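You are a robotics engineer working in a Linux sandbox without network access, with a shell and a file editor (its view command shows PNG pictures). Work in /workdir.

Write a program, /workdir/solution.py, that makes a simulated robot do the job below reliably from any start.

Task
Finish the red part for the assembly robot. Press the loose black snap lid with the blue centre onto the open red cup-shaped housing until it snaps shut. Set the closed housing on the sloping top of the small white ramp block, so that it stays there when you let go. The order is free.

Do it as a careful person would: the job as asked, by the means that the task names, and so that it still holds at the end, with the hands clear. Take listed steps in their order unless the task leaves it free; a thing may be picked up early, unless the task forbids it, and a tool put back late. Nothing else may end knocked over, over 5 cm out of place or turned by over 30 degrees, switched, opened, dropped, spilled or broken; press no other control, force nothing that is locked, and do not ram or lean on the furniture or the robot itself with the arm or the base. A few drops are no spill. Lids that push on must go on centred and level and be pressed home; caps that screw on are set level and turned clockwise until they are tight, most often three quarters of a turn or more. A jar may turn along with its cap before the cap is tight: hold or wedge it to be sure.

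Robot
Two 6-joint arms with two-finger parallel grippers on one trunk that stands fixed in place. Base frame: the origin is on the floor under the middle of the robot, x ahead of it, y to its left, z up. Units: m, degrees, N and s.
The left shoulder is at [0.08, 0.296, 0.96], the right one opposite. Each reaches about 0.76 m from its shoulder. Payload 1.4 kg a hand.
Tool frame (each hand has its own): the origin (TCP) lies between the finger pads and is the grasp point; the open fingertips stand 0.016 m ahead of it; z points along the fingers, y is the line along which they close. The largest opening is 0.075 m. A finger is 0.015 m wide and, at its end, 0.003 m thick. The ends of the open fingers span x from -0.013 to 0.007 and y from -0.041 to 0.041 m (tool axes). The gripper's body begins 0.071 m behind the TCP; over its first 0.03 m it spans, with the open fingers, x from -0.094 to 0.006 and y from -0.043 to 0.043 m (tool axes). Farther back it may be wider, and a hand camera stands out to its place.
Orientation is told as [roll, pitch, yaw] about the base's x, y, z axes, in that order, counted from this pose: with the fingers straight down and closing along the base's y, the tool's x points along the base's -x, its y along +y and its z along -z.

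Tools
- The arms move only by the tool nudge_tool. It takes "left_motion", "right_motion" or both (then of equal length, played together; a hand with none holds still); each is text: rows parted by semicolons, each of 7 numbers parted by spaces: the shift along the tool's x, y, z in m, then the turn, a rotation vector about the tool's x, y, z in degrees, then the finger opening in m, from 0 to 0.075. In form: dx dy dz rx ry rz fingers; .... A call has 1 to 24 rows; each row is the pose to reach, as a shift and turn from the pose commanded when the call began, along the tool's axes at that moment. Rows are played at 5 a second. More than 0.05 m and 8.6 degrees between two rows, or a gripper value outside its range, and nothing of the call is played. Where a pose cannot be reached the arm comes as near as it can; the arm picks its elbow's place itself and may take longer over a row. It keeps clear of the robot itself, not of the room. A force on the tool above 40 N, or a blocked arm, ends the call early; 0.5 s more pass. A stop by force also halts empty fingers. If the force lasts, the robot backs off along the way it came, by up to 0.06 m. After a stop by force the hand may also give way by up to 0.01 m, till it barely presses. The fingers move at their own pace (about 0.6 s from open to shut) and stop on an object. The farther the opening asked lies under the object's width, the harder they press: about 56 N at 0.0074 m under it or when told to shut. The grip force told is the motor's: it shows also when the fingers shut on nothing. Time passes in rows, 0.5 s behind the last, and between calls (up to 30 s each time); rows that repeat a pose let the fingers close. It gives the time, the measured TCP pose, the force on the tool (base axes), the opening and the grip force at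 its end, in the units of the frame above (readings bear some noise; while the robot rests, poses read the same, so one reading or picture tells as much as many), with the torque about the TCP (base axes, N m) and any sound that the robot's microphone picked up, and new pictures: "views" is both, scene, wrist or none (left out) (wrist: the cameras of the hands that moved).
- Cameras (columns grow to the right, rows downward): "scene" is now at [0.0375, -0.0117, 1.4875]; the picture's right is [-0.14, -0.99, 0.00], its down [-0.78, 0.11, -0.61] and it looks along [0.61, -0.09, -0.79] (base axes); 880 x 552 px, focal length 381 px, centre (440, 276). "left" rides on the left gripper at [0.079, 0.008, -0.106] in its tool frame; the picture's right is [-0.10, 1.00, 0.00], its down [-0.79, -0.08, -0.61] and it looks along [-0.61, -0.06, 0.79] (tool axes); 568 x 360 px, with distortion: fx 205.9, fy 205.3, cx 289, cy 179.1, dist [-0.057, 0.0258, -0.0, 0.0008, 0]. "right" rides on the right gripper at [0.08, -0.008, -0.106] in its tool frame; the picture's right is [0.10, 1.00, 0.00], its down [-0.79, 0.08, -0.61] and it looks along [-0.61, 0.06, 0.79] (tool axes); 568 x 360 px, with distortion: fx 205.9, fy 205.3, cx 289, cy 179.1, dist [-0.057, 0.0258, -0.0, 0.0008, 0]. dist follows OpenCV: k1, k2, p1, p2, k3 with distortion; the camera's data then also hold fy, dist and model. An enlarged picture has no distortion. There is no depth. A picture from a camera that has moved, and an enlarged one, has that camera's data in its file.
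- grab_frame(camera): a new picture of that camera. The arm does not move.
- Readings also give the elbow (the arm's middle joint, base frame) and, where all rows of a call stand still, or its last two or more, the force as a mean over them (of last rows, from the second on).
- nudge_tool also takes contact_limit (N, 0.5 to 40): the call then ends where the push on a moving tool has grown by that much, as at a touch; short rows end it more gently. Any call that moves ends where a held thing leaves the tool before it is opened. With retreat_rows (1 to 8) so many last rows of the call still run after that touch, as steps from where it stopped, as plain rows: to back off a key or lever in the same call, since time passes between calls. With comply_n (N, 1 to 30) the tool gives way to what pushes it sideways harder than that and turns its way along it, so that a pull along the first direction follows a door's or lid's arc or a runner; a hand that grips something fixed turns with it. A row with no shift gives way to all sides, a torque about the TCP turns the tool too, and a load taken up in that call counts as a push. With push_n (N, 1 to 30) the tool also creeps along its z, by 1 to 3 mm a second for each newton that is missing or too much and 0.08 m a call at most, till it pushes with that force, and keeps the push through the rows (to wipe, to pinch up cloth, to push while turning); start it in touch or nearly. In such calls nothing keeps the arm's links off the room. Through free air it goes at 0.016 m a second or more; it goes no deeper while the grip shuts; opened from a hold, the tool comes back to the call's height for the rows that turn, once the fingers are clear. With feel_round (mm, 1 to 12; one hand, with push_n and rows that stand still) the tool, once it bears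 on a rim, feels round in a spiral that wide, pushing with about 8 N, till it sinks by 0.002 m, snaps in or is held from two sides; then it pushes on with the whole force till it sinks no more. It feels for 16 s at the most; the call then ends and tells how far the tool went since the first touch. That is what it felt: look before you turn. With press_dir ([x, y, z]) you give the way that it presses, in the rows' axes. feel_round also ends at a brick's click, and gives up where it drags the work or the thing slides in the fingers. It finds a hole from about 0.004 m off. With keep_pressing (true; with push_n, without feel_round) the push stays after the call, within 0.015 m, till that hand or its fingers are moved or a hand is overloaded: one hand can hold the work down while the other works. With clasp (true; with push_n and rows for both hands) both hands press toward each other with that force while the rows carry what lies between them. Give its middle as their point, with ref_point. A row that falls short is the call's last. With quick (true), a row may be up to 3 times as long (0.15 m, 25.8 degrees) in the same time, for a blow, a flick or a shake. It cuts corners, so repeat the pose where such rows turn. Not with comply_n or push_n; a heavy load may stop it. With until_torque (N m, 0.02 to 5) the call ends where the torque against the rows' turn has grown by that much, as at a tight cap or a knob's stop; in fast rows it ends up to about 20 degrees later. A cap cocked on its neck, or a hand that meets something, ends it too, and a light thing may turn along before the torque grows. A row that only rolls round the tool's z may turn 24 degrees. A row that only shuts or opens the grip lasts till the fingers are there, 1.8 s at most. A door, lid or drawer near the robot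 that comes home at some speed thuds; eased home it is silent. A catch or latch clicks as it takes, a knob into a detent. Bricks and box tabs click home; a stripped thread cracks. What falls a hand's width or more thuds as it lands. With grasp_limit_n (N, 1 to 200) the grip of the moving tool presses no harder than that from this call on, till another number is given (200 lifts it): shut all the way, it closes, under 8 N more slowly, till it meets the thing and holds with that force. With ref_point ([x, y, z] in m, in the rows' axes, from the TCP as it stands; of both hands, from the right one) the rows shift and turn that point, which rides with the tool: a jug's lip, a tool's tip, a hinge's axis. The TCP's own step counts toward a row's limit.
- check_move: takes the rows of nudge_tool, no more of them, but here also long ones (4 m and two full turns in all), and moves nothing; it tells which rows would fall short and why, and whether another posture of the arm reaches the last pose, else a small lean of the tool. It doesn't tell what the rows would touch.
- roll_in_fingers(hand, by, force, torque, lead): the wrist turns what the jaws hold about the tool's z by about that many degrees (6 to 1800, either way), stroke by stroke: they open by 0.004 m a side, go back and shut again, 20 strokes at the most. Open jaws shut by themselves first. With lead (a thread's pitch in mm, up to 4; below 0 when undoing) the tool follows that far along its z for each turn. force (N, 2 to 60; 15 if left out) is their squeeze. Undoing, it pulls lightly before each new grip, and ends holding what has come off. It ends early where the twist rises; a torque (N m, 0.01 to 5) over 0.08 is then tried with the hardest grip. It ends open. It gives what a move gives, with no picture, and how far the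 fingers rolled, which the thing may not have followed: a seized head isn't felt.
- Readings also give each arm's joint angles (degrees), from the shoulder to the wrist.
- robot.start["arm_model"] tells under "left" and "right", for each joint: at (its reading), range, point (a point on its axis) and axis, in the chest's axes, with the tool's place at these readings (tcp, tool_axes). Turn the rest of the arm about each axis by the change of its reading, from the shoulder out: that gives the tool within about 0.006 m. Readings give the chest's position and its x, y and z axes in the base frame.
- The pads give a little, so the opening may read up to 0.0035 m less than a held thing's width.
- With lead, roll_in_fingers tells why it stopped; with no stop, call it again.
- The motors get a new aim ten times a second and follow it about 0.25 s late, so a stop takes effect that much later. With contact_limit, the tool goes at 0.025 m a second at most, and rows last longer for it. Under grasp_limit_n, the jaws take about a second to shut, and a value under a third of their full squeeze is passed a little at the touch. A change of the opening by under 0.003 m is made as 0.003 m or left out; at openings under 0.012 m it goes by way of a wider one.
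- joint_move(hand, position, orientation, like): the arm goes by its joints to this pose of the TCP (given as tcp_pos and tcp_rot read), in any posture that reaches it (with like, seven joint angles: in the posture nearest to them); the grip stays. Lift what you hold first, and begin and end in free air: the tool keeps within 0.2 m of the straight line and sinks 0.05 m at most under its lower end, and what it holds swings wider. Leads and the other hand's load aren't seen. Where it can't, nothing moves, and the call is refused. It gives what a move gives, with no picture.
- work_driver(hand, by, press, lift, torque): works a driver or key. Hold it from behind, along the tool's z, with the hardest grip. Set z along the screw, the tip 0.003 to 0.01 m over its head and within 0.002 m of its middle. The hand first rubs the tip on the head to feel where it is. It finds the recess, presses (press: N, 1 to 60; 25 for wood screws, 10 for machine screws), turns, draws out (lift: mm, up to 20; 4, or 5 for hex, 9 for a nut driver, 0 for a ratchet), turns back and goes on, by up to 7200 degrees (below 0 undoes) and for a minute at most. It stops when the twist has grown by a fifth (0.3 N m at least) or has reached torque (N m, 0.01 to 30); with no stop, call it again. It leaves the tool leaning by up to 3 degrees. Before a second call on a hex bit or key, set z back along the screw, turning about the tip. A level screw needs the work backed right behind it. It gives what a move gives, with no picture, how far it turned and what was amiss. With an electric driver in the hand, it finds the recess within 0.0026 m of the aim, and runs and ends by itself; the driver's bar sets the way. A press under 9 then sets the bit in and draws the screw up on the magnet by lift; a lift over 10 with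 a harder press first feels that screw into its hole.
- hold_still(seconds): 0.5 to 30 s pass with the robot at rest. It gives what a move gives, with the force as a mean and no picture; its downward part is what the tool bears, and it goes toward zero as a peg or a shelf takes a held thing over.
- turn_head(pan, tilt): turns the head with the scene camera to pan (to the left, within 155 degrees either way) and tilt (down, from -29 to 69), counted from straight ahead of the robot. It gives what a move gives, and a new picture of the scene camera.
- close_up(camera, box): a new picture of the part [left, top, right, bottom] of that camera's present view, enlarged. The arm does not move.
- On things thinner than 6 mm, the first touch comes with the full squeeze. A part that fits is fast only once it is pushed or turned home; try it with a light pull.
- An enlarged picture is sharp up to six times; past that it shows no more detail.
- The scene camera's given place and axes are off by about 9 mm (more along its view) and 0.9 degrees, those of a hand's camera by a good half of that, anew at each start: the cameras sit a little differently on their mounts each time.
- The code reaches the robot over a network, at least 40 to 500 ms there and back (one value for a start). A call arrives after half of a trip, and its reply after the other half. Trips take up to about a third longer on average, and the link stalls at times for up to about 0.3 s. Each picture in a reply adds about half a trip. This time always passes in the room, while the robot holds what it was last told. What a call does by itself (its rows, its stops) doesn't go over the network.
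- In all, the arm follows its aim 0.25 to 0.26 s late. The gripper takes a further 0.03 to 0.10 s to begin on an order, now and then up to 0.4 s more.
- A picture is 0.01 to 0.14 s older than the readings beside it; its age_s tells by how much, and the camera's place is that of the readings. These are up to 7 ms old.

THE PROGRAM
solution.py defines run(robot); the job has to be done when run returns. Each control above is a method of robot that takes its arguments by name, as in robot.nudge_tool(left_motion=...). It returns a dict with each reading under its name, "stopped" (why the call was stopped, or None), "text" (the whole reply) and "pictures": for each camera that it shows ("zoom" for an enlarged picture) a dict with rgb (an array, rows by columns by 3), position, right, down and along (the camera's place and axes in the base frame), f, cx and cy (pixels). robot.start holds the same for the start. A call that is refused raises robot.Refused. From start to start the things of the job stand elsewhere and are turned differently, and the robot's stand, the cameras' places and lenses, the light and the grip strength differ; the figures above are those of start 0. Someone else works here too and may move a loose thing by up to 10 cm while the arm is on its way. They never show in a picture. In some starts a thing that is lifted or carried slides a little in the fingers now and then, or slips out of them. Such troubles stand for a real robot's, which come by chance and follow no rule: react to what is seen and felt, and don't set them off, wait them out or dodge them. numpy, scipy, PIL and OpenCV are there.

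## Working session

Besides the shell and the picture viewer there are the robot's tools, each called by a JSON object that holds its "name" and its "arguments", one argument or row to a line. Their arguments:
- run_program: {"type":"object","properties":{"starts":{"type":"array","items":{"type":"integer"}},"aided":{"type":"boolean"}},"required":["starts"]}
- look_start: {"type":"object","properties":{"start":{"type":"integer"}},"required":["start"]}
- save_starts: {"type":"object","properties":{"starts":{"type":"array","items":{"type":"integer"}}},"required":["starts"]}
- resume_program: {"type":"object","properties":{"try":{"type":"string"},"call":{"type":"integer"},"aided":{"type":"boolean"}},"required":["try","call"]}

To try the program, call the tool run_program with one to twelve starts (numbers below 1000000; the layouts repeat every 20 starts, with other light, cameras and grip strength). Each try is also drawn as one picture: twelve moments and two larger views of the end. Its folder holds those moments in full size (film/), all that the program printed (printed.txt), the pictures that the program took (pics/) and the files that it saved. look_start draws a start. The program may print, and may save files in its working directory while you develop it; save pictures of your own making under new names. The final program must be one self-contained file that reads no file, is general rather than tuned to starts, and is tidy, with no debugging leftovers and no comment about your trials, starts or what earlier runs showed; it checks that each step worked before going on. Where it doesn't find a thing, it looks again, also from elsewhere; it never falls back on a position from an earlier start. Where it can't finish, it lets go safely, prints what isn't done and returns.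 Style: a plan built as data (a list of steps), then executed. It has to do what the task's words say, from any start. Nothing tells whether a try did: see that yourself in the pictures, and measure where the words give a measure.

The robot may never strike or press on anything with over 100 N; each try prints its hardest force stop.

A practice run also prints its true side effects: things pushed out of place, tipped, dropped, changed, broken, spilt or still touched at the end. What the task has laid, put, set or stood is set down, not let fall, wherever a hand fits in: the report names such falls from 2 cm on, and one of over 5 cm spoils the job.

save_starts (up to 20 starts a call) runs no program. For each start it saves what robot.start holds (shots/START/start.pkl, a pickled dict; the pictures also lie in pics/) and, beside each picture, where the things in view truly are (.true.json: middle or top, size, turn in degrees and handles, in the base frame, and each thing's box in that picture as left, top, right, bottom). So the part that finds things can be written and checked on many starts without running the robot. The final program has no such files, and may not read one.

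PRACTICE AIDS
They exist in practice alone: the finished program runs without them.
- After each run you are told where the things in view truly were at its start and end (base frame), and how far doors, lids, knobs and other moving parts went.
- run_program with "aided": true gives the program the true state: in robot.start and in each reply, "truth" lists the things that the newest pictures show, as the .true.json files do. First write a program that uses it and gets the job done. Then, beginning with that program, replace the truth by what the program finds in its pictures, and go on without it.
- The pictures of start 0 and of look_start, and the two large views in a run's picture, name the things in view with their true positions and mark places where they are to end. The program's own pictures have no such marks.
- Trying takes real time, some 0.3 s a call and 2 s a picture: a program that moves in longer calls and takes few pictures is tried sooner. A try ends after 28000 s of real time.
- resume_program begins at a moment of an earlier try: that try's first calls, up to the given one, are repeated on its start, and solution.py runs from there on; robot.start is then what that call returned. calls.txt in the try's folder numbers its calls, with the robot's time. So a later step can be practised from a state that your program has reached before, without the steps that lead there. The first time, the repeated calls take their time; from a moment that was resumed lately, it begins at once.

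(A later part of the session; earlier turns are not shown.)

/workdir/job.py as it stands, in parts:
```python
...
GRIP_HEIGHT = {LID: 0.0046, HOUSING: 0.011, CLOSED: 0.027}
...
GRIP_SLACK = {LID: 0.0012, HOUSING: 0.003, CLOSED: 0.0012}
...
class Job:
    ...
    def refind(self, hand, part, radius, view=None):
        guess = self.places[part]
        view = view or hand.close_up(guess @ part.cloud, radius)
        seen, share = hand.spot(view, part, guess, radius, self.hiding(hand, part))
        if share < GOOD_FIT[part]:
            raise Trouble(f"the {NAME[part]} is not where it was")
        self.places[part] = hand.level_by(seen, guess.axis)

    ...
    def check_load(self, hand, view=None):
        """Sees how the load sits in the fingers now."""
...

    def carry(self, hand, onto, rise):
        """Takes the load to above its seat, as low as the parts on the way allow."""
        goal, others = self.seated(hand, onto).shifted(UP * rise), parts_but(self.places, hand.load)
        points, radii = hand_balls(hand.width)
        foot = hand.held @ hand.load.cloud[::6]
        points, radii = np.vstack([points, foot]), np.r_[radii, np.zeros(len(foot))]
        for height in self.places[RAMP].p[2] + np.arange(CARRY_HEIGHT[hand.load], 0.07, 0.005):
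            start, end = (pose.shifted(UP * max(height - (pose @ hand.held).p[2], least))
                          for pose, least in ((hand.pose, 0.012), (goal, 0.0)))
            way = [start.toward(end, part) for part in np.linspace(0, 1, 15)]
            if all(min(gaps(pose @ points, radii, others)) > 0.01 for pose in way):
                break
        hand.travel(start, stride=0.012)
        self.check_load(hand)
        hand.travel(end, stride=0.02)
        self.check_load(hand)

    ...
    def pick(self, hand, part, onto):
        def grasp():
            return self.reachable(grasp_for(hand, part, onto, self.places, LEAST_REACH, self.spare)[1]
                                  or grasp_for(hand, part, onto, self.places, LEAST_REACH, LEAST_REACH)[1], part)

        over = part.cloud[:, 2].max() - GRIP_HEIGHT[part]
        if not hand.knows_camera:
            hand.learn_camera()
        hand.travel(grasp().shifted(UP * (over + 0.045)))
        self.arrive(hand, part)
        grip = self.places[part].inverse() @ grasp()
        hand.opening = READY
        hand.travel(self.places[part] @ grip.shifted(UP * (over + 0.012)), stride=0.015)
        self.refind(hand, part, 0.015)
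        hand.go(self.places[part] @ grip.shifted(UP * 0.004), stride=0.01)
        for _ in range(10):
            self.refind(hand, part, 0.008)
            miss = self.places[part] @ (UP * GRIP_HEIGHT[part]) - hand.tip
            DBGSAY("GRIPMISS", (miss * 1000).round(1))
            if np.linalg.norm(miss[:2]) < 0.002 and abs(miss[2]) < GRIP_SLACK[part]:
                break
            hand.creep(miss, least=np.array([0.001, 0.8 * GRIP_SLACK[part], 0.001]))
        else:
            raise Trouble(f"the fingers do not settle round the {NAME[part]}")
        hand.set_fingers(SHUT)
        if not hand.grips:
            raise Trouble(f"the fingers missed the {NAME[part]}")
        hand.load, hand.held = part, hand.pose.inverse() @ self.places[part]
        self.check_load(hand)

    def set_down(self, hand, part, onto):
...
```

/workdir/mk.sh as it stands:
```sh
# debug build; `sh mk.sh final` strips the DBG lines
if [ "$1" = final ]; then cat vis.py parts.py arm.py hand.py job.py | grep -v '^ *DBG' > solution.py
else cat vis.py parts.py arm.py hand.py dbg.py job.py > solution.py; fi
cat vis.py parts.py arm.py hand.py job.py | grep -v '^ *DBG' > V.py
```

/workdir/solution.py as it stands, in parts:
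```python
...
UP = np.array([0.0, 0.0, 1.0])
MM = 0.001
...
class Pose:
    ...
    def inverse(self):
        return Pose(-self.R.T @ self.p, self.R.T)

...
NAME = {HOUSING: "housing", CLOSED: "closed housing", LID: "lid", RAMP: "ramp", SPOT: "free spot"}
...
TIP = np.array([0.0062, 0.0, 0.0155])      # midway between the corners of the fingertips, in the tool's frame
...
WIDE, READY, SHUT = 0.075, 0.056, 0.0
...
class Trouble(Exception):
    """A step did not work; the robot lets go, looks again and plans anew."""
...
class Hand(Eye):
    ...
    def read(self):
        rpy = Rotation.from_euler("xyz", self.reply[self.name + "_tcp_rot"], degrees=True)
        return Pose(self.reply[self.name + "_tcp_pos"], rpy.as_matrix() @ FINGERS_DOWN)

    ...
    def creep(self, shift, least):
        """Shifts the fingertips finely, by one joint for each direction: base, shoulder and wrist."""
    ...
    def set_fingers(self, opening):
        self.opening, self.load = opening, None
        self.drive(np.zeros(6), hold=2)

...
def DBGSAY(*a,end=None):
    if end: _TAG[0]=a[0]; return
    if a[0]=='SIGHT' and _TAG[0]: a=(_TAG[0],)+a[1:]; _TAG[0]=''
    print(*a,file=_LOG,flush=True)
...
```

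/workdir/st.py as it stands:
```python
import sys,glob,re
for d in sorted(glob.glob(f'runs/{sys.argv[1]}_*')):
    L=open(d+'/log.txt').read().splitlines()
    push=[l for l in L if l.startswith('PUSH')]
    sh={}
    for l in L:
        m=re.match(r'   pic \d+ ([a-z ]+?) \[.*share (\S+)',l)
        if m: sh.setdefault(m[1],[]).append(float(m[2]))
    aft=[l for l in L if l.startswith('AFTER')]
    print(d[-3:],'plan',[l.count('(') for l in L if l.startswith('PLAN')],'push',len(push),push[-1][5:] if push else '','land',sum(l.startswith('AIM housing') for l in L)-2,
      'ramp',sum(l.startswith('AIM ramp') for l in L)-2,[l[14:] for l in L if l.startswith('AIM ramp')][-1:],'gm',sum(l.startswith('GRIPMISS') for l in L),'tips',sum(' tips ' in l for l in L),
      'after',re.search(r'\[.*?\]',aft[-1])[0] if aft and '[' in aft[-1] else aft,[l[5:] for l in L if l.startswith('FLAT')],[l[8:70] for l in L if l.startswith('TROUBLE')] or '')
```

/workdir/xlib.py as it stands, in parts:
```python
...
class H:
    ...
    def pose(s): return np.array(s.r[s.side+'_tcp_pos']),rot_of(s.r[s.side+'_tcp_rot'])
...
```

```bash
cd /workdir && export OMP_NUM_THREADS=1; python3 st.py 040 | cut -c1-260; sed -n '/STEP pick .* closed housing ramp/,/ONRAMP/p' runs/039_start295/log.txt | tail -62 | cut -c1-200
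```

```text
313 plan [2, 2, 1] push 5 16.0 True land 14 ramp 5 ['0.0'] gm 13 tips 4 after [ 0.12  0.05 -0.23] ['[ 0.5 -1.6 -0.5] 1.8 0.2 0.83'] ['the lid has popped off the housing', 'the ramp gives way under the closed housing']
314 plan [2, 2, 2, 1] push 7 16.0 True land 30 ramp 15 ['0.0'] gm 24 tips 3 after [-0.3   0.08  0.12] ['[-0.7 -3.4  0.8] 2.0 1.6 0.78'] ['the lid has popped off the housing', 'the lid does not come down on the middle of the housing', 'the ramp gives way under 
316 plan [2, 3, 2, 2, 1] push 4 18.0 True land 6 ramp 17 ['0.0'] gm 29 tips 2 after [ 0.29 -0.01 -0.27] ['[ 0.2  3.6 -0.5] 0.5 -0.3 0.54'] ['the housing seems to have been moved', 'the fingers do not settle round the lid', 'the lid has popped off the housing',
317 plan [2, 3, 1] push 2 18.0 True land 7 ramp 16 ['0.0'] gm 18 tips 5 after [-0.12  0.05 -0.08] ['[-0.  -8.1  0.2] 0.8 0.5 0.8'] ['the lid has popped off the housing', 'the ramp gives way under the closed housing']
318 plan [3, 2, 1, 1] push 4 16.0 True land 8 ramp 10 ['0.0'] gm 21 tips 4 after [ 0.57  0.04 -0.34] ['[-0.4 -1.6 -0.7] 0.2 -0.6 0.82'] ['the lid has popped off the housing', 'the ramp gives way under the closed housing', 'the ramp gives way under the closed h
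319 plan [2, 2, 1, 1] push 2 22.0 True land 14 ramp 26 ['0.0'] gm 17 tips 4 after [-0.55 -0.05  0.46] ['[-0.3  5.3  1.7] 2.7 2.8 0.67'] ['the lid has popped off the housing', 'the ramp gives way under the closed housing', 'the ramp gives way under the closed h
   pic 72 closed housing [ 0.3697 -0.0177  0.9064] lean [-0. -0.] share 0.88
GRIPMISS [-0.9  0.9 -2. ]
   l t243.9 at [364.8 -12.6 946.1] q [ 45.7  10.6 107.6  21.1  90.    0.3] lag [0.   0.66 0.   0.21 0.   0.  ] F [-2.5, 3.9, -0.6] w 0.0559 0.0 
   pic 73 closed housing [ 0.3696 -0.0174  0.9066] lean [ 0.1 -0. ] share 0.81
GRIPMISS [ 0.3 -0.2  2.9]
   l t245.6 at [364.1 -12.  949.7] q [ 45.7  10.  107.6  21.2  89.9   0.1] lag [ 0.   -0.58  0.   -0.1   0.1   0.2 ] F [1.1, -0.5, -2.0] w 0.0559 0.0 
   pic 74 closed housing [ 0.3694 -0.0175  0.907 ] lean [-0.1  0.1] share 0.86
GRIPMISS [ 0.7 -0.7 -0.4]
   l t247.6 at [364.5 -12.1 952.8] q [ 45.6   9.6 107.6  21.2  89.9   0.1] lag [ 0.1  -0.29  0.   -0.1   0.1   0.2 ] F [0.66, -0.55, -0.26] w 0.0384 50.0 
   pic 75 closed housing [ 0.3699 -0.0177  0.9072] lean [-0.3 -0.1] share 0.94
STEP set_on_ramp left closed housing ramp
AIM ramp lean 8.0
   l t249.2 at [364.8 -12.  969.1] q [ 45.6   8.9 104.6  24.9  89.9   0.1] lag [ 0.   -0.81 -0.47  0.33  0.    0.  ] F [-1.8, 2.0, -4.6] w 0.0384 49.9 
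      miss r,t,z [0.1 0.3 0.1]
   pic 76 closed housing [ 0.3701 -0.0176  0.9235] lean [-0.3 -0.1] share 0.85
   l t256.9 at [ 573.4  212.6 1004.5] q [10.4 40.8 46.2 61.8 92.  -0.5] lag [-0.46  0.61 -0.47  0.36 -0.07  0.06] F [-13.2, 2.0, -6.1] w 0.0384 50.6 
      miss r,t,z [-0.  -0.9 -0.9]
   pic 77 closed housing [0.5731 0.2144 0.9583] lean [3.8 9.6] share 0.9
   pic 78 ramp [0.567  0.2056 0.9082] lean [0.8 0.3] share 0.78
   pic 79 ramp [0.5673 0.2042 0.9084] lean [ 0.1 -0. ] share 0.82
ARRIVE ramp [ -8. -14.   5.]
AIM ramp lean 8.0
   l t261.0 at [565.1 198.7 997. ] q [11.8 38.9 50.9 59.5 91.4  0.2] lag [ 0.19 -1.07  0.82 -0.58  0.1   0.02] F [7.9, -1.8, 2.8] w 0.0384 50.4 
      miss r,t,z [ 0.1 -1.1 -1.5]
   pic 80 closed housing [0.5646 0.1991 0.9506] lean [ 2.2 10. ] share 0.93
   pic 81 ramp [0.5656 0.2016 0.9094] lean [-0.2 -0.6] share 0.75
SIGHT ramp rtz [ 3.73  1.12 14.98] ang 3.1 tip in part [-0.8  0.8 30.4] g 45.4 skew [ 0.5 -3.8 -0.1]
AIM ramp lean 8.0
   l t264.4 at [564.2 197.7 995.4] q [12.1 42.5 44.4 64.9 92.   0.2] lag [ 0.25  1.21 -0.68  0.64  0.24  0.  ] F [-2.1, 1.3, 0.5] w 0.0384 49.9 
      miss r,t,z [0.6 0.4 3.5]
   l t265.4 at [562.7 197.3 989. ] q [12.1 44.1 42.7 66.6 91.9  0. ] lag [ 0.32 -0.13  0.92 -0.85  0.1   0.2 ] F [-13.2, 2.8, -5.6] w 0.0384 50.3 
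      miss r,t,z [-0.8 -0.3 -2.9]
   pic 82 closed housing [0.5584 0.199  0.9429] lean [ 3.9 14.5] share 0.86
   pic 83 ramp [0.5651 0.2018 0.9108] lean [-0.1  0. ] share 0.82
SIGHT ramp rtz [-2.25 -0.28  5.89] ang 1.0 tip in part [-0.6  0.6 30.4] g 45.4 skew [ 0.5 -3.8 -0.1]
   l t267.7 at [562.9 198.6 995.1] q [12.  43.3 42.7 66.5 91.9 -0.1] lag [ 0.1  -0.81  0.    0.1   0.    0.1 ] F [1.4, -0.3, -0.5] w 0.0384 49.6 
   pic 84 closed housing [0.5595 0.2002 0.9489] lean [ 3.7 13.6] share 0.89
   pic 85 ramp [0.5653 0.2032 0.9107] lean [-0.  -0.1] share 0.82
SIGHT ramp rtz [-1.29 -0.24 11.91] ang 0.2 tip in part [-0.7  0.7 30.4] g 45.3 skew [ 0.5 -3.7 -0.1]
AIM ramp lean 8.0
   l t269.4 at [564.7 198.5 991.9] q [12.  43.  44.3 65.  92.  -0.1] lag [ 0.    0.3  -0.34  0.32 -0.1   0.  ] F [4.6, -1.6, 2.5] w 0.0384 49.8 
      miss r,t,z [ 0.6  0.  -1.3]
   pic 86 closed housing [0.5614 0.2002 0.9457] lean [ 3.7 13.3] share 0.9
   pic 87 ramp [0.5649 0.2035 0.9107] lean [ 0.1 -0.1] share 0.8
SIGHT ramp rtz [ 1.05 -0.05  8.83] ang 0.2 tip in part [-0.7  0.6 30.4] g 45.3 skew [ 0.5 -3.6 -0.1]
   l t271.7 at [565.1 198.9 988. ] q [11.9 43.5 44.2 65.  91.9 -0.1] lag [0.1  0.88 0.1  0.   0.1  0.  ] F [-2.2, -0.2, 0.1] w 0.0384 50.3 
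   pic 88 closed housing [0.5613 0.2006 0.9419] lean [ 3.8 13.9] share 0.92
   pic 89 ramp [0.5652 0.2038 0.9106] lean [-0.   0.1] share 0.83
SIGHT ramp rtz [ 0.47 -0.06  5.03] ang 0.3 tip in part [-0.6  0.6 30.4] g 45.3 skew [ 0.5 -3.7 -0.1]
   l t273.2 at [565.6 198.9 983.6] q [11.9 44.  44.2 65.  91.9 -0.1] lag [0.   0.85 0.   0.   0.   0.  ] F [-7.1, 0.4, -2.8] w 0.0384 50.1 
   pic 90 closed housing [0.5615 0.2008 0.9375] lean [ 4.  14.4] share 0.88
   pic 91 ramp [0.5653 0.2039 0.9107] lean [-0.   0.1] share 0.82
SIGHT ramp rtz [ 0.55 -0.04  0.62] ang 0.8 tip in part [-0.6  0.6 30.4] g 45.4 skew [ 0.4 -3.8 -0.1]
   l t274.6 at [565.2 198.6 985. ] q [12.  43.9 44.  65.2 92.  -0.1] lag [-0.1  0.1  0.2 -0.2 -0.1  0. ] F [0.2, 0.0, 0.7] w 0.0384 50.5 
   l t276.2 at [565.3 198.7 985.1] q [12.  44.  43.8 65.3 92.  -0.1] lag [-0.1  0.   0.4 -0.3 -0.1  0. ] F [-3.43, 0.71, -1.81] w 0.075 0.0 
   l t278.0 at [ 545.9  201.8 1022. ] q [12.1 40.6 40.9 71.4 91.9 -0.1] lag [ 0.18 -1.12  0.6  -0.22  0.1   0.  ] F [-1.5, 0.4, -3.5] w 0.075 0.0 
      miss r,t,z [0.8 0.  2.5]
   pic 92 closed housing [0.5701 0.1975 0.9292] lean [ 5.3 21.8] share 0.97
   pic 93 closed housing [0.5709 0.1974 0.9292] lean [ 5.2 21.4] share 0.98
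   pic 94 ramp [0.5666 0.2026 0.9108] lean [ 0.  -0.4] share 0.71
FLAT [ 0.8  0.  -0.8] 0.4 -0.6 0.71
ONRAMP [ 1.9 -1.1  0. ]
```

```bash
cd /workdir && python3 - <<'E'
def sub(f,a,b):
    s=open(f).read(); assert s.count(a)==1,(f,a,s.count(a)); open(f,'w').write(s.replace(a,b))
sub('job.py','''        for _ in range(10):
            self.refind(hand, part, 0.008)
            miss = self.places[part] @ (UP * GRIP_HEIGHT[part]) - hand.tip
            DBGSAY("GRIPMISS", (miss * 1000).round(1))
            if np.linalg.norm(miss[:2]) < 0.002 and abs(miss[2]) < GRIP_SLACK[part]:
                break
            hand.creep(miss, least=np.array([0.001, 0.8 * GRIP_SLACK[part], 0.001]))
        else:
            raise Trouble(f"the fingers do not settle round the {NAME[part]}")
        hand.set_fingers(SHUT)
        if not hand.grips:
            raise Trouble(f"the fingers missed the {NAME[part]}")
        hand.load, hand.held = part, hand.pose.inverse() @ self.places[part]
        self.check_load(hand)
''','''        for _ in range(14):
            self.refind(hand, part, 0.008)
            miss = self.places[part] @ (UP * GRIP_HEIGHT[part]) - hand.tip
            DBGSAY("GRIPMISS", (miss * 1000).round(1))
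            if np.linalg.norm(miss[:2]) > 0.002 or abs(miss[2]) > GRIP_SLACK[part]:
                hand.creep(miss, least=np.array([0.001, 0.8 * GRIP_SLACK[part], 0.001]))
            elif self.grip(hand, part):
                return
        raise Trouble(f"the fingers do not settle round the {NAME[part]}")
''')
sub('job.py','''    def carry(self, hand, onto, rise):
''','''    def grip(self, hand, part):
        """Shuts the fingers on the part and tells whether they lie well; if they lie too high or low, opens them."""
        hand.set_fingers(SHUT)
        if not hand.grips:
            raise Trouble(f"the fingers missed the {NAME[part]}")
        hand.load, hand.held = part, hand.pose.inverse() @ self.places[part]
        self.check_load(hand)
        DBGSAY("GRIP", NAME[part], (hand.held.inverse() @ TIP * 1000).round(1))
        if abs((hand.held.inverse() @ TIP)[2] - GRIP_HEIGHT[part]) > GRIP_SLACK[part] + MM:
            hand.set_fingers(READY)
        return hand.grips

    def carry(self, hand, onto, rise):
''')
E
sh mk.sh && python3 -c "import V"
```

```text
(no output)
```

{"name": "run_program", "arguments": {
  "starts": [315,320,321,322,323,333,334,335,336,337,338,339]
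}}

```text
start 315: the program ran to its end; ended at 217 s after 140 calls; force stops 0; side effects: none; picture: runs/041_start315/film.png
truly, at the start (base frame, m): flanged housing middle [0.508, 0.031, 0.932], turned -104.0 degrees; steep ramp block middle [0.559, 0.201, 0.938], turned -14.0 degrees; bench scale tare button middle [0.594, -0.531, 0.939], slid to -0.0 (shut 0.0, open 0.002); card box middle [0.645, 0.438, 0.95], turned 21.0 degrees; snap lid middle [0.5, -0.081, 0.925], turned 0.0 degrees
truly, at the end (base frame, m): flanged housing middle [0.568, 0.195, 0.951], turned -83.0 degrees; steep ramp block middle [0.56, 0.201, 0.938], turned -14.0 degrees; bench scale tare button middle [0.594, -0.531, 0.939], slid to -0.0 (shut 0.0, open 0.002); card box middle [0.645, 0.438, 0.95], turned 21.0 degrees; snap lid middle [0.574, 0.193, 0.964], turned 45.0 degrees; gauge probe middle [0.655, -0.625, 1.092], slid to -0.0 (shut 0.0, open 0.05); bench scale middle [0.68, -0.476, 0.929], turned -90.0 degrees
truly, parts that move: bench scale tare button slides from 0 (shut) to 2 (open) mm: -0 at the start, -0 to -0 on the way, -0 at the end; feed belt key slides from 0 (shut) to 3 (open) mm: -0 at the start, -0 to -0 on the way, -0 at the end; gauge probe slides from 0 (shut) to 50 (open) mm: -0 at the start, -0 to -0 on the way, -0 at the end; place key slides from 0 (shut) to 3 (open) mm: -0 at the start, -0 to -0 on the way, -0 at the end
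Done: the lid is snapped shut and the closed housing stands on the ramp.

start 320: the program ran to its end; ended at 152 s after 119 calls; force stops 0; side effects: none; picture: runs/041_start320/film.png
truly, at the start (base frame, m): flanged housing middle [0.514, -0.045, 0.932], turned 53.0 degrees; steep ramp block middle [0.576, 0.085, 0.938], turned 52.0 degrees; snap lid middle [0.55, -0.111, 0.925], turned 0.0 degrees; card box middle [0.695, 0.288, 0.95], turned 21.0 degrees; workpiece middle [0.715, -0.281, 0.936], turned 120.0 degrees; blue kit tray middle [0.715, -0.306, 0.926], turned 0.0 degrees
truly, at the end (base frame, m): flanged housing middle [0.587, 0.09, 0.951], turned 70.0 degrees; steep ramp block middle [0.577, 0.086, 0.938], turned 52.0 degrees; bench scale tare button middle [0.644, -0.561, 0.939], slid to -0.0 (shut 0.0, open 0.002); workpiece middle [0.549, 0.76, 0.933], turned 50.0 degrees; workpiece middle [0.523, 0.796, 0.933], turned 0.0 degrees; small plastic case middle [0.457, 0.618, 0.662], turned 0.0 degrees
truly, parts that move: bench scale tare button slides from 0 (shut) to 2 (open) mm: -0 at the start, -0 to -0 on the way, -0 at the end; feed belt key slides from 0 (shut) to 3 (open) mm: -0 at the start, -0 to -0 on the way, -0 at the end
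Done: the lid is snapped shut and the closed housing stands on the ramp.

start 321: the program ran to its end; ended at 129 s after 138 calls; force stops 0; side effects: none; picture: runs/041_start321/film.png
truly, at the start (base frame, m): flanged housing middle [0.479, 0.077, 0.932], turned 113.0 degrees; steep ramp block middle [0.48, 0.168, 0.938], turned -149.0 degrees; card box middle [0.645, 0.288, 0.95], turned 21.0 degrees; bench scale tare button middle [0.594, -0.537, 0.939], slid to -0.0 (shut 0.0, open 0.002); fixture board middle [0.669, 0.524, 0.923], turned 0.0 degrees; snap lid middle [0.5, -0.087, 0.925], turned 0.0 degrees
truly, at the end (base frame, m): flanged housing middle [0.469, 0.167, 0.951], turned 126.0 degrees; steep ramp block middle [0.48, 0.168, 0.938], turned -149.0 degrees; snap lid middle [0.464, 0.165, 0.964], turned 26.0 degrees; bench scale tare button middle [0.594, -0.537, 0.939], slid to -0.0 (shut 0.0, open 0.002); workpiece middle [0.499, 0.76, 0.933], turned 50.0 degrees; small plastic case middle [0.407, 0.618, 0.662], turned 0.0 degrees; card box middle [0.645, 0.288, 0.95], turned 21.0 degrees; fixture board middle [0.669, 0.524, 0.923], turned 0.0 degrees
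truly, parts that move: bench scale tare button slides from 0 (shut) to 2 (open) mm: -0 at the start, -0 to -0 on the way, -0 at the end
Done: the lid is snapped shut and the closed housing stands on the ramp.

start 322: the program ran to its end; ended at 494 s after 358 calls; force stops 0; side effects: none; picture: runs/041_start322/film.png
truly, at the start (base frame, m): flanged housing middle [0.555, 0.004, 0.932], turned -167.0 degrees; steep ramp block middle [0.478, 0.235, 0.938], turned -104.0 degrees; card box middle [0.645, 0.338, 0.95], turned 21.0 degrees; bench scale tare button middle [0.594, -0.514, 0.939], slid to -0.0 (shut 0.0, open 0.002); snap lid middle [0.5, -0.064, 0.925], turned 0.0 degrees
truly, at the end (base frame, m): flanged housing middle [0.473, 0.226, 0.951], turned -157.0 degrees; steep ramp block middle [0.478, 0.235, 0.938], turned -104.0 degrees; snap lid middle [0.472, 0.221, 0.964], turned 52.0 degrees; bench scale tare button middle [0.594, -0.514, 0.939], slid to -0.0 (shut 0.0, open 0.002); card box middle [0.645, 0.338, 0.95], turned 21.0 degrees; workpiece middle [0.499, 0.81, 0.933], turned 50.0 degrees; bench scale middle [0.68, -0.459, 0.929], turned -90.0 degrees; fixture board middle [0.669, 0.574, 0.923], turned 0.0 degrees
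truly, parts that move: bench scale tare button slides from 0 (shut) to 2 (open) mm: -0 at the start, -0 to -0 on the way, -0 at the end; feed belt key slides from 0 (shut) to 3 (open) mm: -0 at the start, -0 to -0 on the way, -0 at the end
A step failed: the housing is not where it was.
A step failed: the lid does not come down on the middle of the housing.
Done: the lid is snapped shut and the closed housing stands on the ramp.

start 323: the program ran to its end; ended at 150 s after 106 calls; force stops 0; side effects: none; picture: runs/041_start323/film.png
truly, at the start (base frame, m): flanged housing middle [0.463, -0.079, 0.932], turned 124.0 degrees; steep ramp block middle [0.491, 0.164, 0.938], turned 13.0 degrees; card box middle [0.645, 0.338, 0.95], turned 21.0 degrees; bench scale tare button middle [0.594, -0.603, 0.939], slid to -0.0 (shut 0.0, open 0.002); snap lid middle [0.5, -0.153, 0.925], turned 0.0 degrees
truly, at the end (base frame, m): flanged housing middle [0.502, 0.161, 0.951], turned 145.0 degrees; steep ramp block middle [0.492, 0.164, 0.938], turned 13.0 degrees; bench scale tare button middle [0.594, -0.603, 0.939], slid to -0.0 (shut 0.0, open 0.002); snap lid middle [0.508, 0.163, 0.964], turned 32.0 degrees; card box middle [0.645, 0.338, 0.95], turned 21.0 degrees; workpiece middle [0.499, 0.81, 0.933], turned 50.0 degrees; fixture board middle [0.669, 0.574, 0.923], turned 0.0 degrees
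truly, parts that move: bench scale tare button slides from 0 (shut) to 2 (open) mm: -0 at the start, -0 to -0 on the way, -0 at the end; feed belt key slides from 0 (shut) to 3 (open) mm: -0 at the start, -0 to -0 on the way, -0 at the end; place key slides from 0 (shut) to 3 (open) mm: -0 at the start, -0 to -0 on the way, -0 at the end
Done: the lid is snapped shut and the closed housing stands on the ramp.

start 333: the program ran to its end; ended at 279 s after 197 calls; force stops 0; side effects: none; picture: runs/041_start333/film.png
truly, at the start (base frame, m): flanged housing middle [0.48, 0.004, 0.932], turned -56.0 degrees; steep ramp block middle [0.513, 0.176, 0.938], turned 158.0 degrees; card box middle [0.645, 0.338, 0.95], turned 21.0 degrees; snap lid middle [0.5, -0.173, 0.925], turned 0.0 degrees; bench scale tare button middle [0.594, -0.623, 0.939], slid to -0.0 (shut 0.0, open 0.002)
truly, at the end (base frame, m): flanged housing middle [0.505, 0.185, 0.951], turned -39.0 degrees; steep ramp block middle [0.512, 0.177, 0.938], turned 158.0 degrees; snap lid middle [0.5, 0.187, 0.964], turned 51.0 degrees; bench scale tare button middle [0.594, -0.623, 0.939], slid to -0.0 (shut 0.0, open 0.002); card box middle [0.645, 0.338, 0.95], turned 21.0 degrees; blue kit tray middle [0.665, -0.368, 0.926], turned 0.0 degrees; workpiece middle [0.665, -0.343, 0.936], turned 120.0 degrees; workpiece middle [0.499, 0.81, 0.933], turned 50.0 degrees; fixture board middle [0.669, 0.574, 0.923], turned 0.0 degrees; bench scale middle [0.68, -0.568, 0.929], turned -90.0 degrees
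truly, parts that move: bench scale tare button slides from 0 (shut) to 2 (open) mm: -0 at the start, -0 to -0 on the way, -0 at the end; feed belt key slides from 0 (shut) to 3 (open) mm: -0 at the start, -0 to -0 on the way, -0 at the end; place key slides from 0 (shut) to 3 (open) mm: -0 at the start, -0 to -0 on the way, -0 at the end
A step failed: the housing is hard to reach.
Done: the lid is snapped shut and the closed housing stands on the ramp.

start 334: the program ran to its end; ended at 166 s after 137 calls; force stops 0; side effects: none; picture: runs/041_start334/film.png
truly, at the start (base frame, m): flanged housing middle [0.534, 0.161, 0.932], turned -86.0 degrees; steep ramp block middle [0.438, 0.165, 0.938], turned 2.0 degrees; snap lid middle [0.5, 0.013, 0.925], turned 0.0 degrees; card box middle [0.645, 0.388, 0.95], turned 21.0 degrees; bench scale tare button middle [0.594, -0.437, 0.939], slid to -0.0 (shut 0.0, open 0.002)
truly, at the end (base frame, m): flanged housing middle [0.448, 0.16, 0.951], turned -87.0 degrees; steep ramp block middle [0.438, 0.165, 0.938], turned 2.0 degrees; snap lid middle [0.453, 0.16, 0.964], turned 16.0 degrees; bench scale tare button middle [0.594, -0.437, 0.939], slid to -0.0 (shut 0.0, open 0.002); card box middle [0.645, 0.388, 0.95], turned 21.0 degrees
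truly, parts that move: bench scale tare button slides from 0 (shut) to 2 (open) mm: -0 at the start, -0 to -0 on the way, -0 at the end
Done: the lid is snapped shut and the closed housing stands on the ramp.

start 335: the program ran to its end; ended at 216 s after 168 calls; force stops 0; side effects: none; picture: runs/041_start335/film.png
truly, at the start (base frame, m): flanged housing middle [0.508, 0.031, 0.932], turned -104.0 degrees; steep ramp block middle [0.559, 0.201, 0.938], turned -14.0 degrees; bench scale tare button middle [0.594, -0.531, 0.939], slid to -0.0 (shut 0.0, open 0.002); card box middle [0.645, 0.438, 0.95], turned 21.0 degrees; snap lid middle [0.5, -0.081, 0.925], turned 0.0 degrees
truly, at the end (base frame, m): flanged housing middle [0.568, 0.196, 0.951], turned -83.0 degrees; steep ramp block middle [0.56, 0.201, 0.938], turned -14.0 degrees; bench scale tare button middle [0.594, -0.531, 0.939], slid to -0.0 (shut 0.0, open 0.002); card box middle [0.645, 0.438, 0.95], turned 21.0 degrees; snap lid middle [0.573, 0.194, 0.964], turned 48.0 degrees; gauge probe middle [0.655, -0.625, 1.092], slid to -0.0 (shut 0.0, open 0.05); bench scale middle [0.68, -0.476, 0.929], turned -90.0 degrees
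truly, parts that move: bench scale tare button slides from 0 (shut) to 2 (open) mm: -0 at the start, -0 to -0 on the way, -0 at the end; feed belt key slides from 0 (shut) to 3 (open) mm: -0 at the start, -0 to -0 on the way, -0 at the end; gauge probe slides from 0 (shut) to 50 (open) mm: -0 at the start, -0 to -0 on the way, -0 at the end; place key slides from 0 (shut) to 3 (open) mm: -0 at the start, -0 to -0 on the way, -0 at the end
Done: the lid is snapped shut and the closed housing stands on the ramp.

start 336: the program ran to its end; ended at 115 s after 96 calls; force stops 0; side effects: none; picture: runs/041_start336/film.png
truly, at the start (base frame, m): flanged housing middle [0.498, 0.092, 0.932], turned -173.0 degrees; steep ramp block middle [0.492, 0.36, 0.938], turned -34.0 degrees; snap lid middle [0.5, 0.025, 0.925], turned 0.0 degrees; card box middle [0.645, 0.388, 0.95], turned 21.0 degrees; bench scale tare button middle [0.594, -0.425, 0.939], slid to -0.0 (shut 0.0, open 0.002)
truly, at the end (base frame, m): flanged housing middle [0.499, 0.352, 0.951], turned -138.0 degrees; steep ramp block middle [0.492, 0.36, 0.938], turned -34.0 degrees; snap lid middle [0.503, 0.349, 0.964], turned 41.0 degrees; bench scale tare button middle [0.594, -0.425, 0.939], slid to -0.0 (shut 0.0, open 0.002); card box middle [0.645, 0.388, 0.95], turned 21.0 degrees
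truly, parts that move: bench scale tare button slides from 0 (shut) to 2 (open) mm: -0 at the start, -0 to -0 on the way, -0 at the end
Done: the lid is snapped shut and the closed housing stands on the ramp.

start 337: the program ran to its end; ended at 134 s after 113 calls; force stops 0; side effects: none; picture: runs/041_start337/film.png
truly, at the start (base frame, m): flanged housing middle [0.502, -0.059, 0.932], turned 82.0 degrees; steep ramp block middle [0.52, 0.049, 0.938], turned 23.0 degrees; card box middle [0.645, 0.238, 0.95], turned 21.0 degrees; bench scale tare button middle [0.594, -0.585, 0.939], slid to -0.0 (shut 0.0, open 0.002); fixture board middle [0.669, 0.474, 0.923], turned 0.0 degrees; snap lid middle [0.5, -0.135, 0.925], turned 0.0 degrees
truly, at the end (base frame, m): flanged housing middle [0.531, 0.05, 0.951], turned 92.0 degrees; steep ramp block middle [0.521, 0.049, 0.938], turned 23.0 degrees; workpiece middle [0.499, 0.71, 0.933], turned 50.0 degrees; workpiece middle [0.473, 0.746, 0.933], turned 0.0 degrees; bench scale tare button middle [0.594, -0.585, 0.939], slid to -0.0 (shut 0.0, open 0.002); small plastic case middle [0.407, 0.568, 0.662], turned 0.0 degrees; fixture board middle [0.669, 0.474, 0.923], turned 0.0 degrees; blue kit tray middle [0.665, -0.33, 0.926], turned 0.0 degrees; bench scale middle [0.68, -0.53, 0.929], turned -90.0 degrees; workpiece middle [0.665, -0.305, 0.936], turned 120.0 degrees
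truly, parts that move: bench scale tare button slides from 0 (shut) to 2 (open) mm: -0 at the start, -0 to -0 on the way, -0 at the end
Done: the lid is snapped shut and the closed housing stands on the ramp.

start 338: the program ran to its end; ended at 217 s after 184 calls; force stops 0; side effects: none; picture: runs/041_start338/film.png
truly, at the start (base frame, m): flanged housing middle [0.56, 0.097, 0.932], turned -35.0 degrees; steep ramp block middle [0.432, 0.126, 0.938], turned -175.0 degrees; card box middle [0.645, 0.338, 0.95], turned 21.0 degrees; bench scale tare button middle [0.594, -0.515, 0.939], slid to -0.0 (shut 0.0, open 0.002); snap lid middle [0.5, -0.065, 0.925], turned 0.0 degrees
truly, at the end (base frame, m): flanged housing middle [0.48, 0.195, 0.951], turned -33.0 degrees; steep ramp block middle [0.492, 0.189, 0.938], turned -165.0 degrees; snap lid middle [0.475, 0.193, 0.964], turned 42.0 degrees; bench scale tare button middle [0.594, -0.515, 0.939], slid to -0.0 (shut 0.0, open 0.002); card box middle [0.645, 0.338, 0.95], turned 21.0 degrees; workpiece middle [0.499, 0.81, 0.933], turned 50.0 degrees; bench scale middle [0.68, -0.46, 0.929], turned -90.0 degrees; fixture board middle [0.669, 0.574, 0.923], turned 0.0 degrees
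truly, parts that move: bench scale tare button slides from 0 (shut) to 2 (open) mm: -0 at the start, -0 to -0 on the way, -0 at the end
A step failed: a part has been moved.
Done: the lid is snapped shut and the closed housing stands on the ramp.

start 339: the program ran to its end; ended at 128 s after 107 calls; force stops 0; side effects: none; picture: runs/041_start339/film.png
truly, at the start (base frame, m): flanged housing middle [0.456, -0.086, 0.932], turned -138.0 degrees; steep ramp block middle [0.495, 0.101, 0.938], turned -64.0 degrees; card box middle [0.645, 0.338, 0.95], turned 21.0 degrees; snap lid middle [0.5, -0.187, 0.925], turned 0.0 degrees; bench scale tare button middle [0.594, -0.637, 0.939], slid to -0.0 (shut 0.0, open 0.002)
truly, at the end (base frame, m): flanged housing middle [0.495, 0.091, 0.951], turned -123.0 degrees; steep ramp block middle [0.495, 0.101, 0.938], turned -64.0 degrees; bench scale tare button middle [0.594, -0.637, 0.939], slid to -0.0 (shut 0.0, open 0.002); card box middle [0.645, 0.338, 0.95], turned 21.0 degrees; blue kit tray middle [0.665, -0.382, 0.926], turned 0.0 degrees; workpiece middle [0.499, 0.81, 0.933], turned 50.0 degrees; workpiece middle [0.665, -0.357, 0.936], turned 120.0 degrees
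truly, parts that move: bench scale tare button slides from 0 (shut) to 2 (open) mm: -0 at the start, -0 to -0 on the way, -0 at the end; feed belt key slides from 0 (shut) to 3 (open) mm: -0 at the start, -0 to -0 on the way, -0 at the end; place key slides from 0 (shut) to 3 (open) mm: -0 at the start, -0 to -0 on the way, -0 at the end
Done: the lid is snapped shut and the closed housing stands on the ramp.
```

```bash
cd /workdir && export OMP_NUM_THREADS=1; python3 st.py 041 | cut -c1-240; grep -c "pop" runs/041_*/log.txt | tr '\n' ' '; echo; for f in runs/041_*/log.txt; do grep -h "^GRIP " $f | sed 's/GRIP //' | tr '\n' ';'; echo; done; grep -E "^(SIGHT|PUSH|STEP|TROUBLE|AIM)" runs/041_start322/log.txt | cut -c1-120 | head -130
```

```text
315 plan [3] push 1 16.0 True land 1 ramp 1 ['8.0'] gm 9 tips 4 after [ 0.58  0.01 -0.35] ['[ 0.4 -0.1 -0.5] 0.2 -0.4 0.83'] 
320 plan [2] push 3 20.0 True land 1 ramp 1 ['0.0'] gm 4 tips 5 after [ 0.26 -0.   -0.02] ['[ 0.1 -1.6 -0.3] 0.7 0.0 0.78'] 
321 plan [2] push 1 16.0 True land 9 ramp 1 ['0.0'] gm 6 tips 2 after [-0.44  0.1   0.  ] ['[-0.3 -0.9 -0.8] 0.1 -0.8 0.9'] 
322 plan [3, 3, 2] push 10 18.0 True land 24 ramp 1 ['0.0'] gm 10 tips 4 after [ 0.12  0.   -0.28] ['[-0.1  1.6 -0.4] 0.1 -0.4 0.72'] ['the housing is not where it was', 'the lid does not come down on the middle of the housing']
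323 plan [2] push 1 16.0 True land 2 ramp 1 ['0.0'] gm 8 tips 4 after [-0.09 -0.06  0.27] ['[ 0.1 -0.6 -0.1] 2.1 0.8 0.8'] 
333 plan [2, 2] push 4 20.0 True land 4 ramp 1 ['0.0'] gm 9 tips 4 after [-0.04  0.03 -0.01] ['[ 0.4 -0.8 -0.3] 1.7 0.4 0.76'] ['the housing is hard to reach']
334 plan [2] push 2 18.0 True land 6 ramp 1 ['0.0'] gm 9 tips 2 after [-0.19  0.1   0.03] ['[-0.6 -0.5  0.8] 2.2 1.7 0.82'] 
335 plan [3] push 4 18.0 True land 1 ramp 1 ['12.0'] gm 11 tips 4 after [ 0.53  0.03 -0.38] ['[ 0.8  1.1 -0.8] 0.4 -0.6 0.72'] 
336 plan [2] push 1 18.0 True land 1 ramp 1 ['0.0'] gm 9 tips 2 after [-0.03  0.02  0.04] ['[ 0.5  1.7 -1.1] 0.1 -1.0 0.7'] 
337 plan [2] push 2 22.0 True land 2 ramp 1 ['0.0'] gm 8 tips 4 after [ 0.3   0.02 -0.14] ['[0.1 0.8 0. ] 0.8 0.3 0.8'] 
338 plan [3, 2] push 6 14.0 True land 2 ramp 1 ['0.0'] gm 6 tips 4 after [ 0.33  0.03 -0.22] ['[-0.5 -3.9 -1. ] 0.1 -0.9 0.8'] ['a part has been moved']
339 plan [2] push 1 16.0 True land 1 ramp 2 ['0.0'] gm 6 tips 4 after [-0.2  -0.03  0.26] ['[-0.7 -1.2  0.8] 0.3 0.9 0.81'] 
runs/041_start315/log.txt:0 runs/041_start320/log.txt:0 runs/041_start321/log.txt:0 runs/041_start322/log.txt:0 runs/041_start323/log.txt:0 runs/041_start333/log.txt:0 runs/041_start334/log.txt:0 runs/041_start335/log.txt:0 runs/041_start336/log.txt:0 runs/041_start337/log.txt:0 runs/041_start338/log.txt:0 runs/041_start339/log.txt:0 
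housing [-1.3  0.9 13.2];lid [0.8 0.5 4. ];closed housing [ 0.3  0.  27.6];
lid [0.6 0.4 4.3];closed housing [ 0.3 -0.3 28.1];
lid [ 1.8 -1.6  5.8];closed housing [-0.3  0.2 27. ];
housing [-0.2  0.3 11.1];lid [1.3 0.5 3.5];lid [ 0.8 -0.1  3.6];closed housing [ 0.3 -0.1 26.8];
lid [0.3 0.  4.9];closed housing [-0.7  0.7 27.3];
lid [ 0.1 -0.   5. ];lid [-1.2  1.5  3. ];closed housing [ 0.4 -0.2 26.4];
lid [ 1.  -0.4  4.6];closed housing [-0.2  0.3 27.1];
housing [ 0.4 -0.2 11.3];lid [-0.8 -0.6  5. ];closed housing [ 0.2  0.  27.3];
lid [ 1.7 -0.9  5.6];closed housing [ 1.  -0.3 27.4];
lid [2.9 1.3 3.6];closed housing [-0.5  0.4 26.6];
housing [-0.5  0.1 10.4];lid [-0.2 -0.5  5. ];closed housing [ 0.5 -0.7 27.7];
lid [2.  0.3 5.7];closed housing [-0.4  0.2 27.9];
STEP pick right housing free spot
TROUBLE the housing is not where it was
STEP pick left housing free spot
STEP set_down left housing free spot
AIM free spot lean 0.0
STEP review left housing free spot
STEP pick right lid housing
STEP press_home right lid housing
AIM housing lean 0.0
AIM housing lean 0.0
SIGHT housing rtz [ 1.76 -0.14 21.12] ang 0.7 tip in part [0.6 0.1 3.7] g 28.3 skew [ 2.   2.2 -1.1]
AIM housing lean 0.0
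SIGHT housing rtz [-1.97  0.28  7.23] ang 0.5 tip in part [0.7 0.2 3.6] g 28.2 skew [ 1.9  2.3 -1.1]
AIM housing lean 0.0
SIGHT housing rtz [ 1.09  0.18 11.08] ang 0.1 tip in part [0.7 0.2 3.6] g 28.2 skew [ 2.   2.3 -1.1]
SIGHT housing rtz [1.32 0.56 3.41] ang 0.7 tip in part [0.8 0.2 3.6] g 28.2 skew [ 2.   2.2 -1.1]
SIGHT housing rtz [0.39 0.73 9.54] ang 0.0 tip in part [0.7 0.2 3.6] g 28.3 skew [ 2.   2.4 -1.1]
AIM housing lean 0.0
SIGHT housing rtz [ 1.46  0.42 10.02] ang 0.4 tip in part [0.7 0.2 3.6] g 28.2 skew [ 2.   2.3 -1.1]
AIM housing lean 0.0
SIGHT housing rtz [-2.28  1.11  8.08] ang 0.3 tip in part [0.8 0.2 3.6] g 28.2 skew [ 1.9  2.2 -1.1]
AIM housing lean 0.0
SIGHT housing rtz [ 0.7   0.99 11.29] ang 0.2 tip in part [0.6 0.1 3.7] g 28.2 skew [ 2.   2.4 -1.1]
SIGHT housing rtz [1.17 1.18 3.31] ang 0.5 tip in part [0.8 0.2 3.6] g 28.2 skew [ 2.   2.3 -1.1]
SIGHT housing rtz [0.87 0.9  9.87] ang 0.3 tip in part [0.7 0.1 3.7] g 28.2 skew [ 2.   2.4 -1.1]
AIM housing lean 0.0
SIGHT housing rtz [ 0.72  1.47 12.17] ang 0.2 tip in part [0.8 0.2 3.6] g 28.3 skew [ 2.   2.4 -1.1]
AIM housing lean 0.0
SIGHT housing rtz [ 0.89  1.5  12.  ] ang 0.3 tip in part [0.7 0.1 3.6] g 28.2 skew [ 2.   2.3 -1.1]
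AIM housing lean 0.0
SIGHT housing rtz [-2.29  1.57  7.97] ang 0.3 tip in part [0.8 0.2 3.6] g 28.2 skew [ 2.   2.5 -1.1]
AIM housing lean 0.0
SIGHT housing rtz [ 3.01  1.06 12.58] ang 0.5 tip in part [0.7 0.1 3.6] g 28.2 skew [ 1.9  2.2 -1.1]
AIM housing lean 0.0
SIGHT housing rtz [-2.26  0.43  9.11] ang 0.4 tip in part [0.7 0.2 3.6] g 28.2 skew [ 2.   2.5 -1.1]
AIM housing lean 0.0
SIGHT housing rtz [ 1.53  0.24 12.58] ang 0.4 tip in part [0.6 0.1 3.7] g 28.2 skew [ 2.   2.3 -1.1]
AIM housing lean 0.0
SIGHT housing rtz [-0.88  0.46  9.83] ang 0.2 tip in part [0.7 0.1 3.6] g 28.2 skew [ 2.   2.4 -1.1]
SIGHT housing rtz [-1.52  1.12  3.17] ang 0.8 tip in part [0.8 0.2 3.6] g 28.1 skew [ 1.9  2.1 -1. ]
SIGHT housing rtz [-2.79  1.85  6.23] ang 0.7 tip in part [0.7 0.2 3.6] g 28.2 skew [ 2.   2.2 -1.1]
AIM housing lean 0.0
SIGHT housing rtz [0.02 1.85 9.54] ang 0.2 tip in part [0.7 0.1 3.6] g 28.2 skew [ 2.1  2.3 -1.1]
AIM housing lean 0.0
SIGHT housing rtz [-0.03  1.62 10.33] ang 0.1 tip in part [0.6 0.1 3.7] g 28.2 skew [ 2.   2.3 -1.1]
AIM housing lean 0.0
SIGHT housing rtz [-0.36 -0.74 10.96] ang 0.1 tip in part [0.8 0.2 3.6] g 28.2 skew [ 2.   2.3 -1.1]
SIGHT housing rtz [-0.94 -0.68  5.3 ] ang 1.1 tip in part [0.7 0.2 3.6] g 28.2 skew [ 1.9  2.2 -1. ]
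SIGHT housing rtz [-0.79 -0.62  3.12] ang 1.6 tip in part [0.7 0.2 3.7] g 28.1 skew [ 1.9  2.2 -1. ]
PUSH 24.0 False
SIGHT housing rtz [-0.04 -0.06  2.58] ang 1.2 tip in part [0.7 0.2 3.6] g 27.9 skew [ 2.   2.2 -1.1]
PUSH 24.0 False
SIGHT housing rtz [ 0.1  -0.12  1.97] ang 4.0 tip in part [0.9 0.3 3.5] g 30.9 skew [ 2.   2.2 -1.1]
SIGHT housing rtz [ 0.22 -0.19  9.62] ang 3.3 tip in part [1.  0.3 3.5] g 31.0 skew [ 1.9  2.4 -1.1]
AIM housing lean 0.0
SIGHT housing rtz [-0.94  0.89 11.04] ang 0.5 tip in part [1.1 0.4 3.4] g 31.1 skew [ 2.   2.4 -1.1]
SIGHT housing rtz [-0.26 -0.37  3.23] ang 0.4 tip in part [1.4 0.5 3.4] g 30.3 skew [ 1.9  2.2 -1.1]
PUSH 24.0 False
SIGHT housing rtz [-0.21 -0.06  2.7 ] ang 1.3 tip in part [1.1 0.4 3.4] g 30.9 skew [ 2.1  2.1 -1.2]
PUSH 24.0 False
SIGHT housing rtz [-0.18 -0.08  2.03] ang 3.9 tip in part [1.4 0.6 3.3] g 34.5 skew [ 2.   2.2 -1.1]
SIGHT housing rtz [ 1.36 -0.17 10.41] ang 3.4 tip in part [1.3 0.5 3.3] g 34.7 skew [ 2.   2.3 -1.1]
AIM housing lean 0.0
SIGHT housing rtz [-1.46  3.16  7.09] ang 0.8 tip in part [2.  0.9 3.2] g 34.0 skew [ 2.2  2.4 -1.2]
AIM housing lean 0.0
SIGHT housing rtz [ 2.06 -0.96 10.15] ang 0.5 tip in part [1.5 0.6 3.3] g 34.6 skew [ 2.   2.3 -1.1]
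AIM housing lean 0.0
SIGHT housing rtz [ 1.02 -1.31  6.85] ang 0.2 tip in part [1.3 0.5 3.3] g 34.7 skew [ 2.   2.3 -1.1]
AIM housing lean 0.0
SIGHT housing rtz [-0.46 -1.29 10.07] ang 0.1 tip in part [1.1 0.4 3.4] g 34.7 skew [ 2.   2.3 -1.1]
SIGHT housing rtz [-1.49 -1.37  3.32] ang 0.3 tip in part [1.9 0.9 3.2] g 33.7 skew [ 2.1  2.3 -1.1]
SIGHT housing rtz [-1.45 -1.13 10.69] ang 0.4 tip in part [1.1 0.4 3.4] g 34.5 skew [ 2.1  2.4 -1.2]
TROUBLE the lid does not come down on the middle of the housing
AIM free spot lean 0.0
STEP pick left lid housing
STEP press_home left lid housing
AIM housing lean 0.0
AIM housing lean 0.0
SIGHT housing rtz [ 0.48 -1.37 17.95] ang 0.7 tip in part [ 1.1 -0.4  3.4] g 27.4 skew [ 0.8 -1.3 -0.5]
AIM housing lean 0.0
SIGHT housing rtz [-0.1  -0.11  9.97] ang 0.3 tip in part [ 1.  -0.3  3.4] g 27.5 skew [ 0.9 -1.2 -0.5]
SIGHT housing rtz [ 0.52 -0.09  4.63] ang 0.4 tip in part [ 1.1 -0.3  3.5] g 26.9 skew [ 0.8 -1.3 -0.5]
SIGHT housing rtz [ 0.33 -0.07  3.63] ang 0.5 tip in part [ 1.2 -0.4  3.4] g 26.8 skew [ 0.9 -1.4 -0.5]
PUSH 24.0 False
SIGHT housing rtz [ 0.24 -0.07  2.89] ang 2.5 tip in part [ 0.9 -0.2  3.4] g 24.2 skew [ 0.9 -1.5 -0.5]
PUSH 24.0 False
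SIGHT housing rtz [ 0.27 -0.04  2.68] ang 4.0 tip in part [ 0.8 -0.1  3.3] g 23.0 skew [ 0.9 -1.5 -0.6]
SIGHT housing rtz [ 3.73 -0.35 10.53] ang 4.2 tip in part [0.7 0.  3.3] g 23.6 skew [ 0.8 -1.2 -0.5]
AIM housing lean 0.0
SIGHT housing rtz [0.02 0.75 7.8 ] ang 0.4 tip in part [ 0.9 -0.2  3.2] g 23.0 skew [ 0.8 -1.2 -0.5]
SIGHT housing rtz [0.75 0.69 3.31] ang 0.2 tip in part [ 0.9 -0.2  3.2] g 22.9 skew [ 0.8 -1.2 -0.5]
PUSH 24.0 False
SIGHT housing rtz [0.26 0.24 2.94] ang 2.7 tip in part [ 0.7 -0.1  3.1] g 20.6 skew [ 0.8 -1.4 -0.5]
PUSH 24.0 False
SIGHT housing rtz [0.36 0.23 2.65] ang 3.2 tip in part [ 0.7 -0.1  3.1] g 20.2 skew [ 0.7 -1.4 -0.4]
PUSH 24.0 False
SIGHT housing rtz [ 0.13 -0.01  1.91] ang 3.0 tip in part [ 0.6 -0.   3.1] g 20.0 skew [ 0.8 -1.4 -0.5]
PUSH 18.0 True
STEP review left lid housing
STEP pick left closed housing ramp
STEP set_on_ramp left closed housing ramp
AIM ramp lean 0.0
AIM ramp lean 0.0
SIGHT ramp rtz [ 1.57 -0.25 14.89] ang 0.5 tip in part [ 0.3 -0.1 26.9] g 28.0 skew [ 1.1 -2.1 -1.4]
AIM ramp lean 0.0
SIGHT ramp rtz [-0.51  1.95  8.54] ang 0.7 tip in part [ 0.3 -0.1 26.9] g 28.0 skew [ 1.4 -1.6 -1.4]
SIGHT ramp rtz [1.05 1.61 1.11] ang 1.6 tip in part [ 0.4 -0.1 26.8] g 27.9 skew [ 1.5 -1.6 -1.4]
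STEP review left closed housing ramp
```

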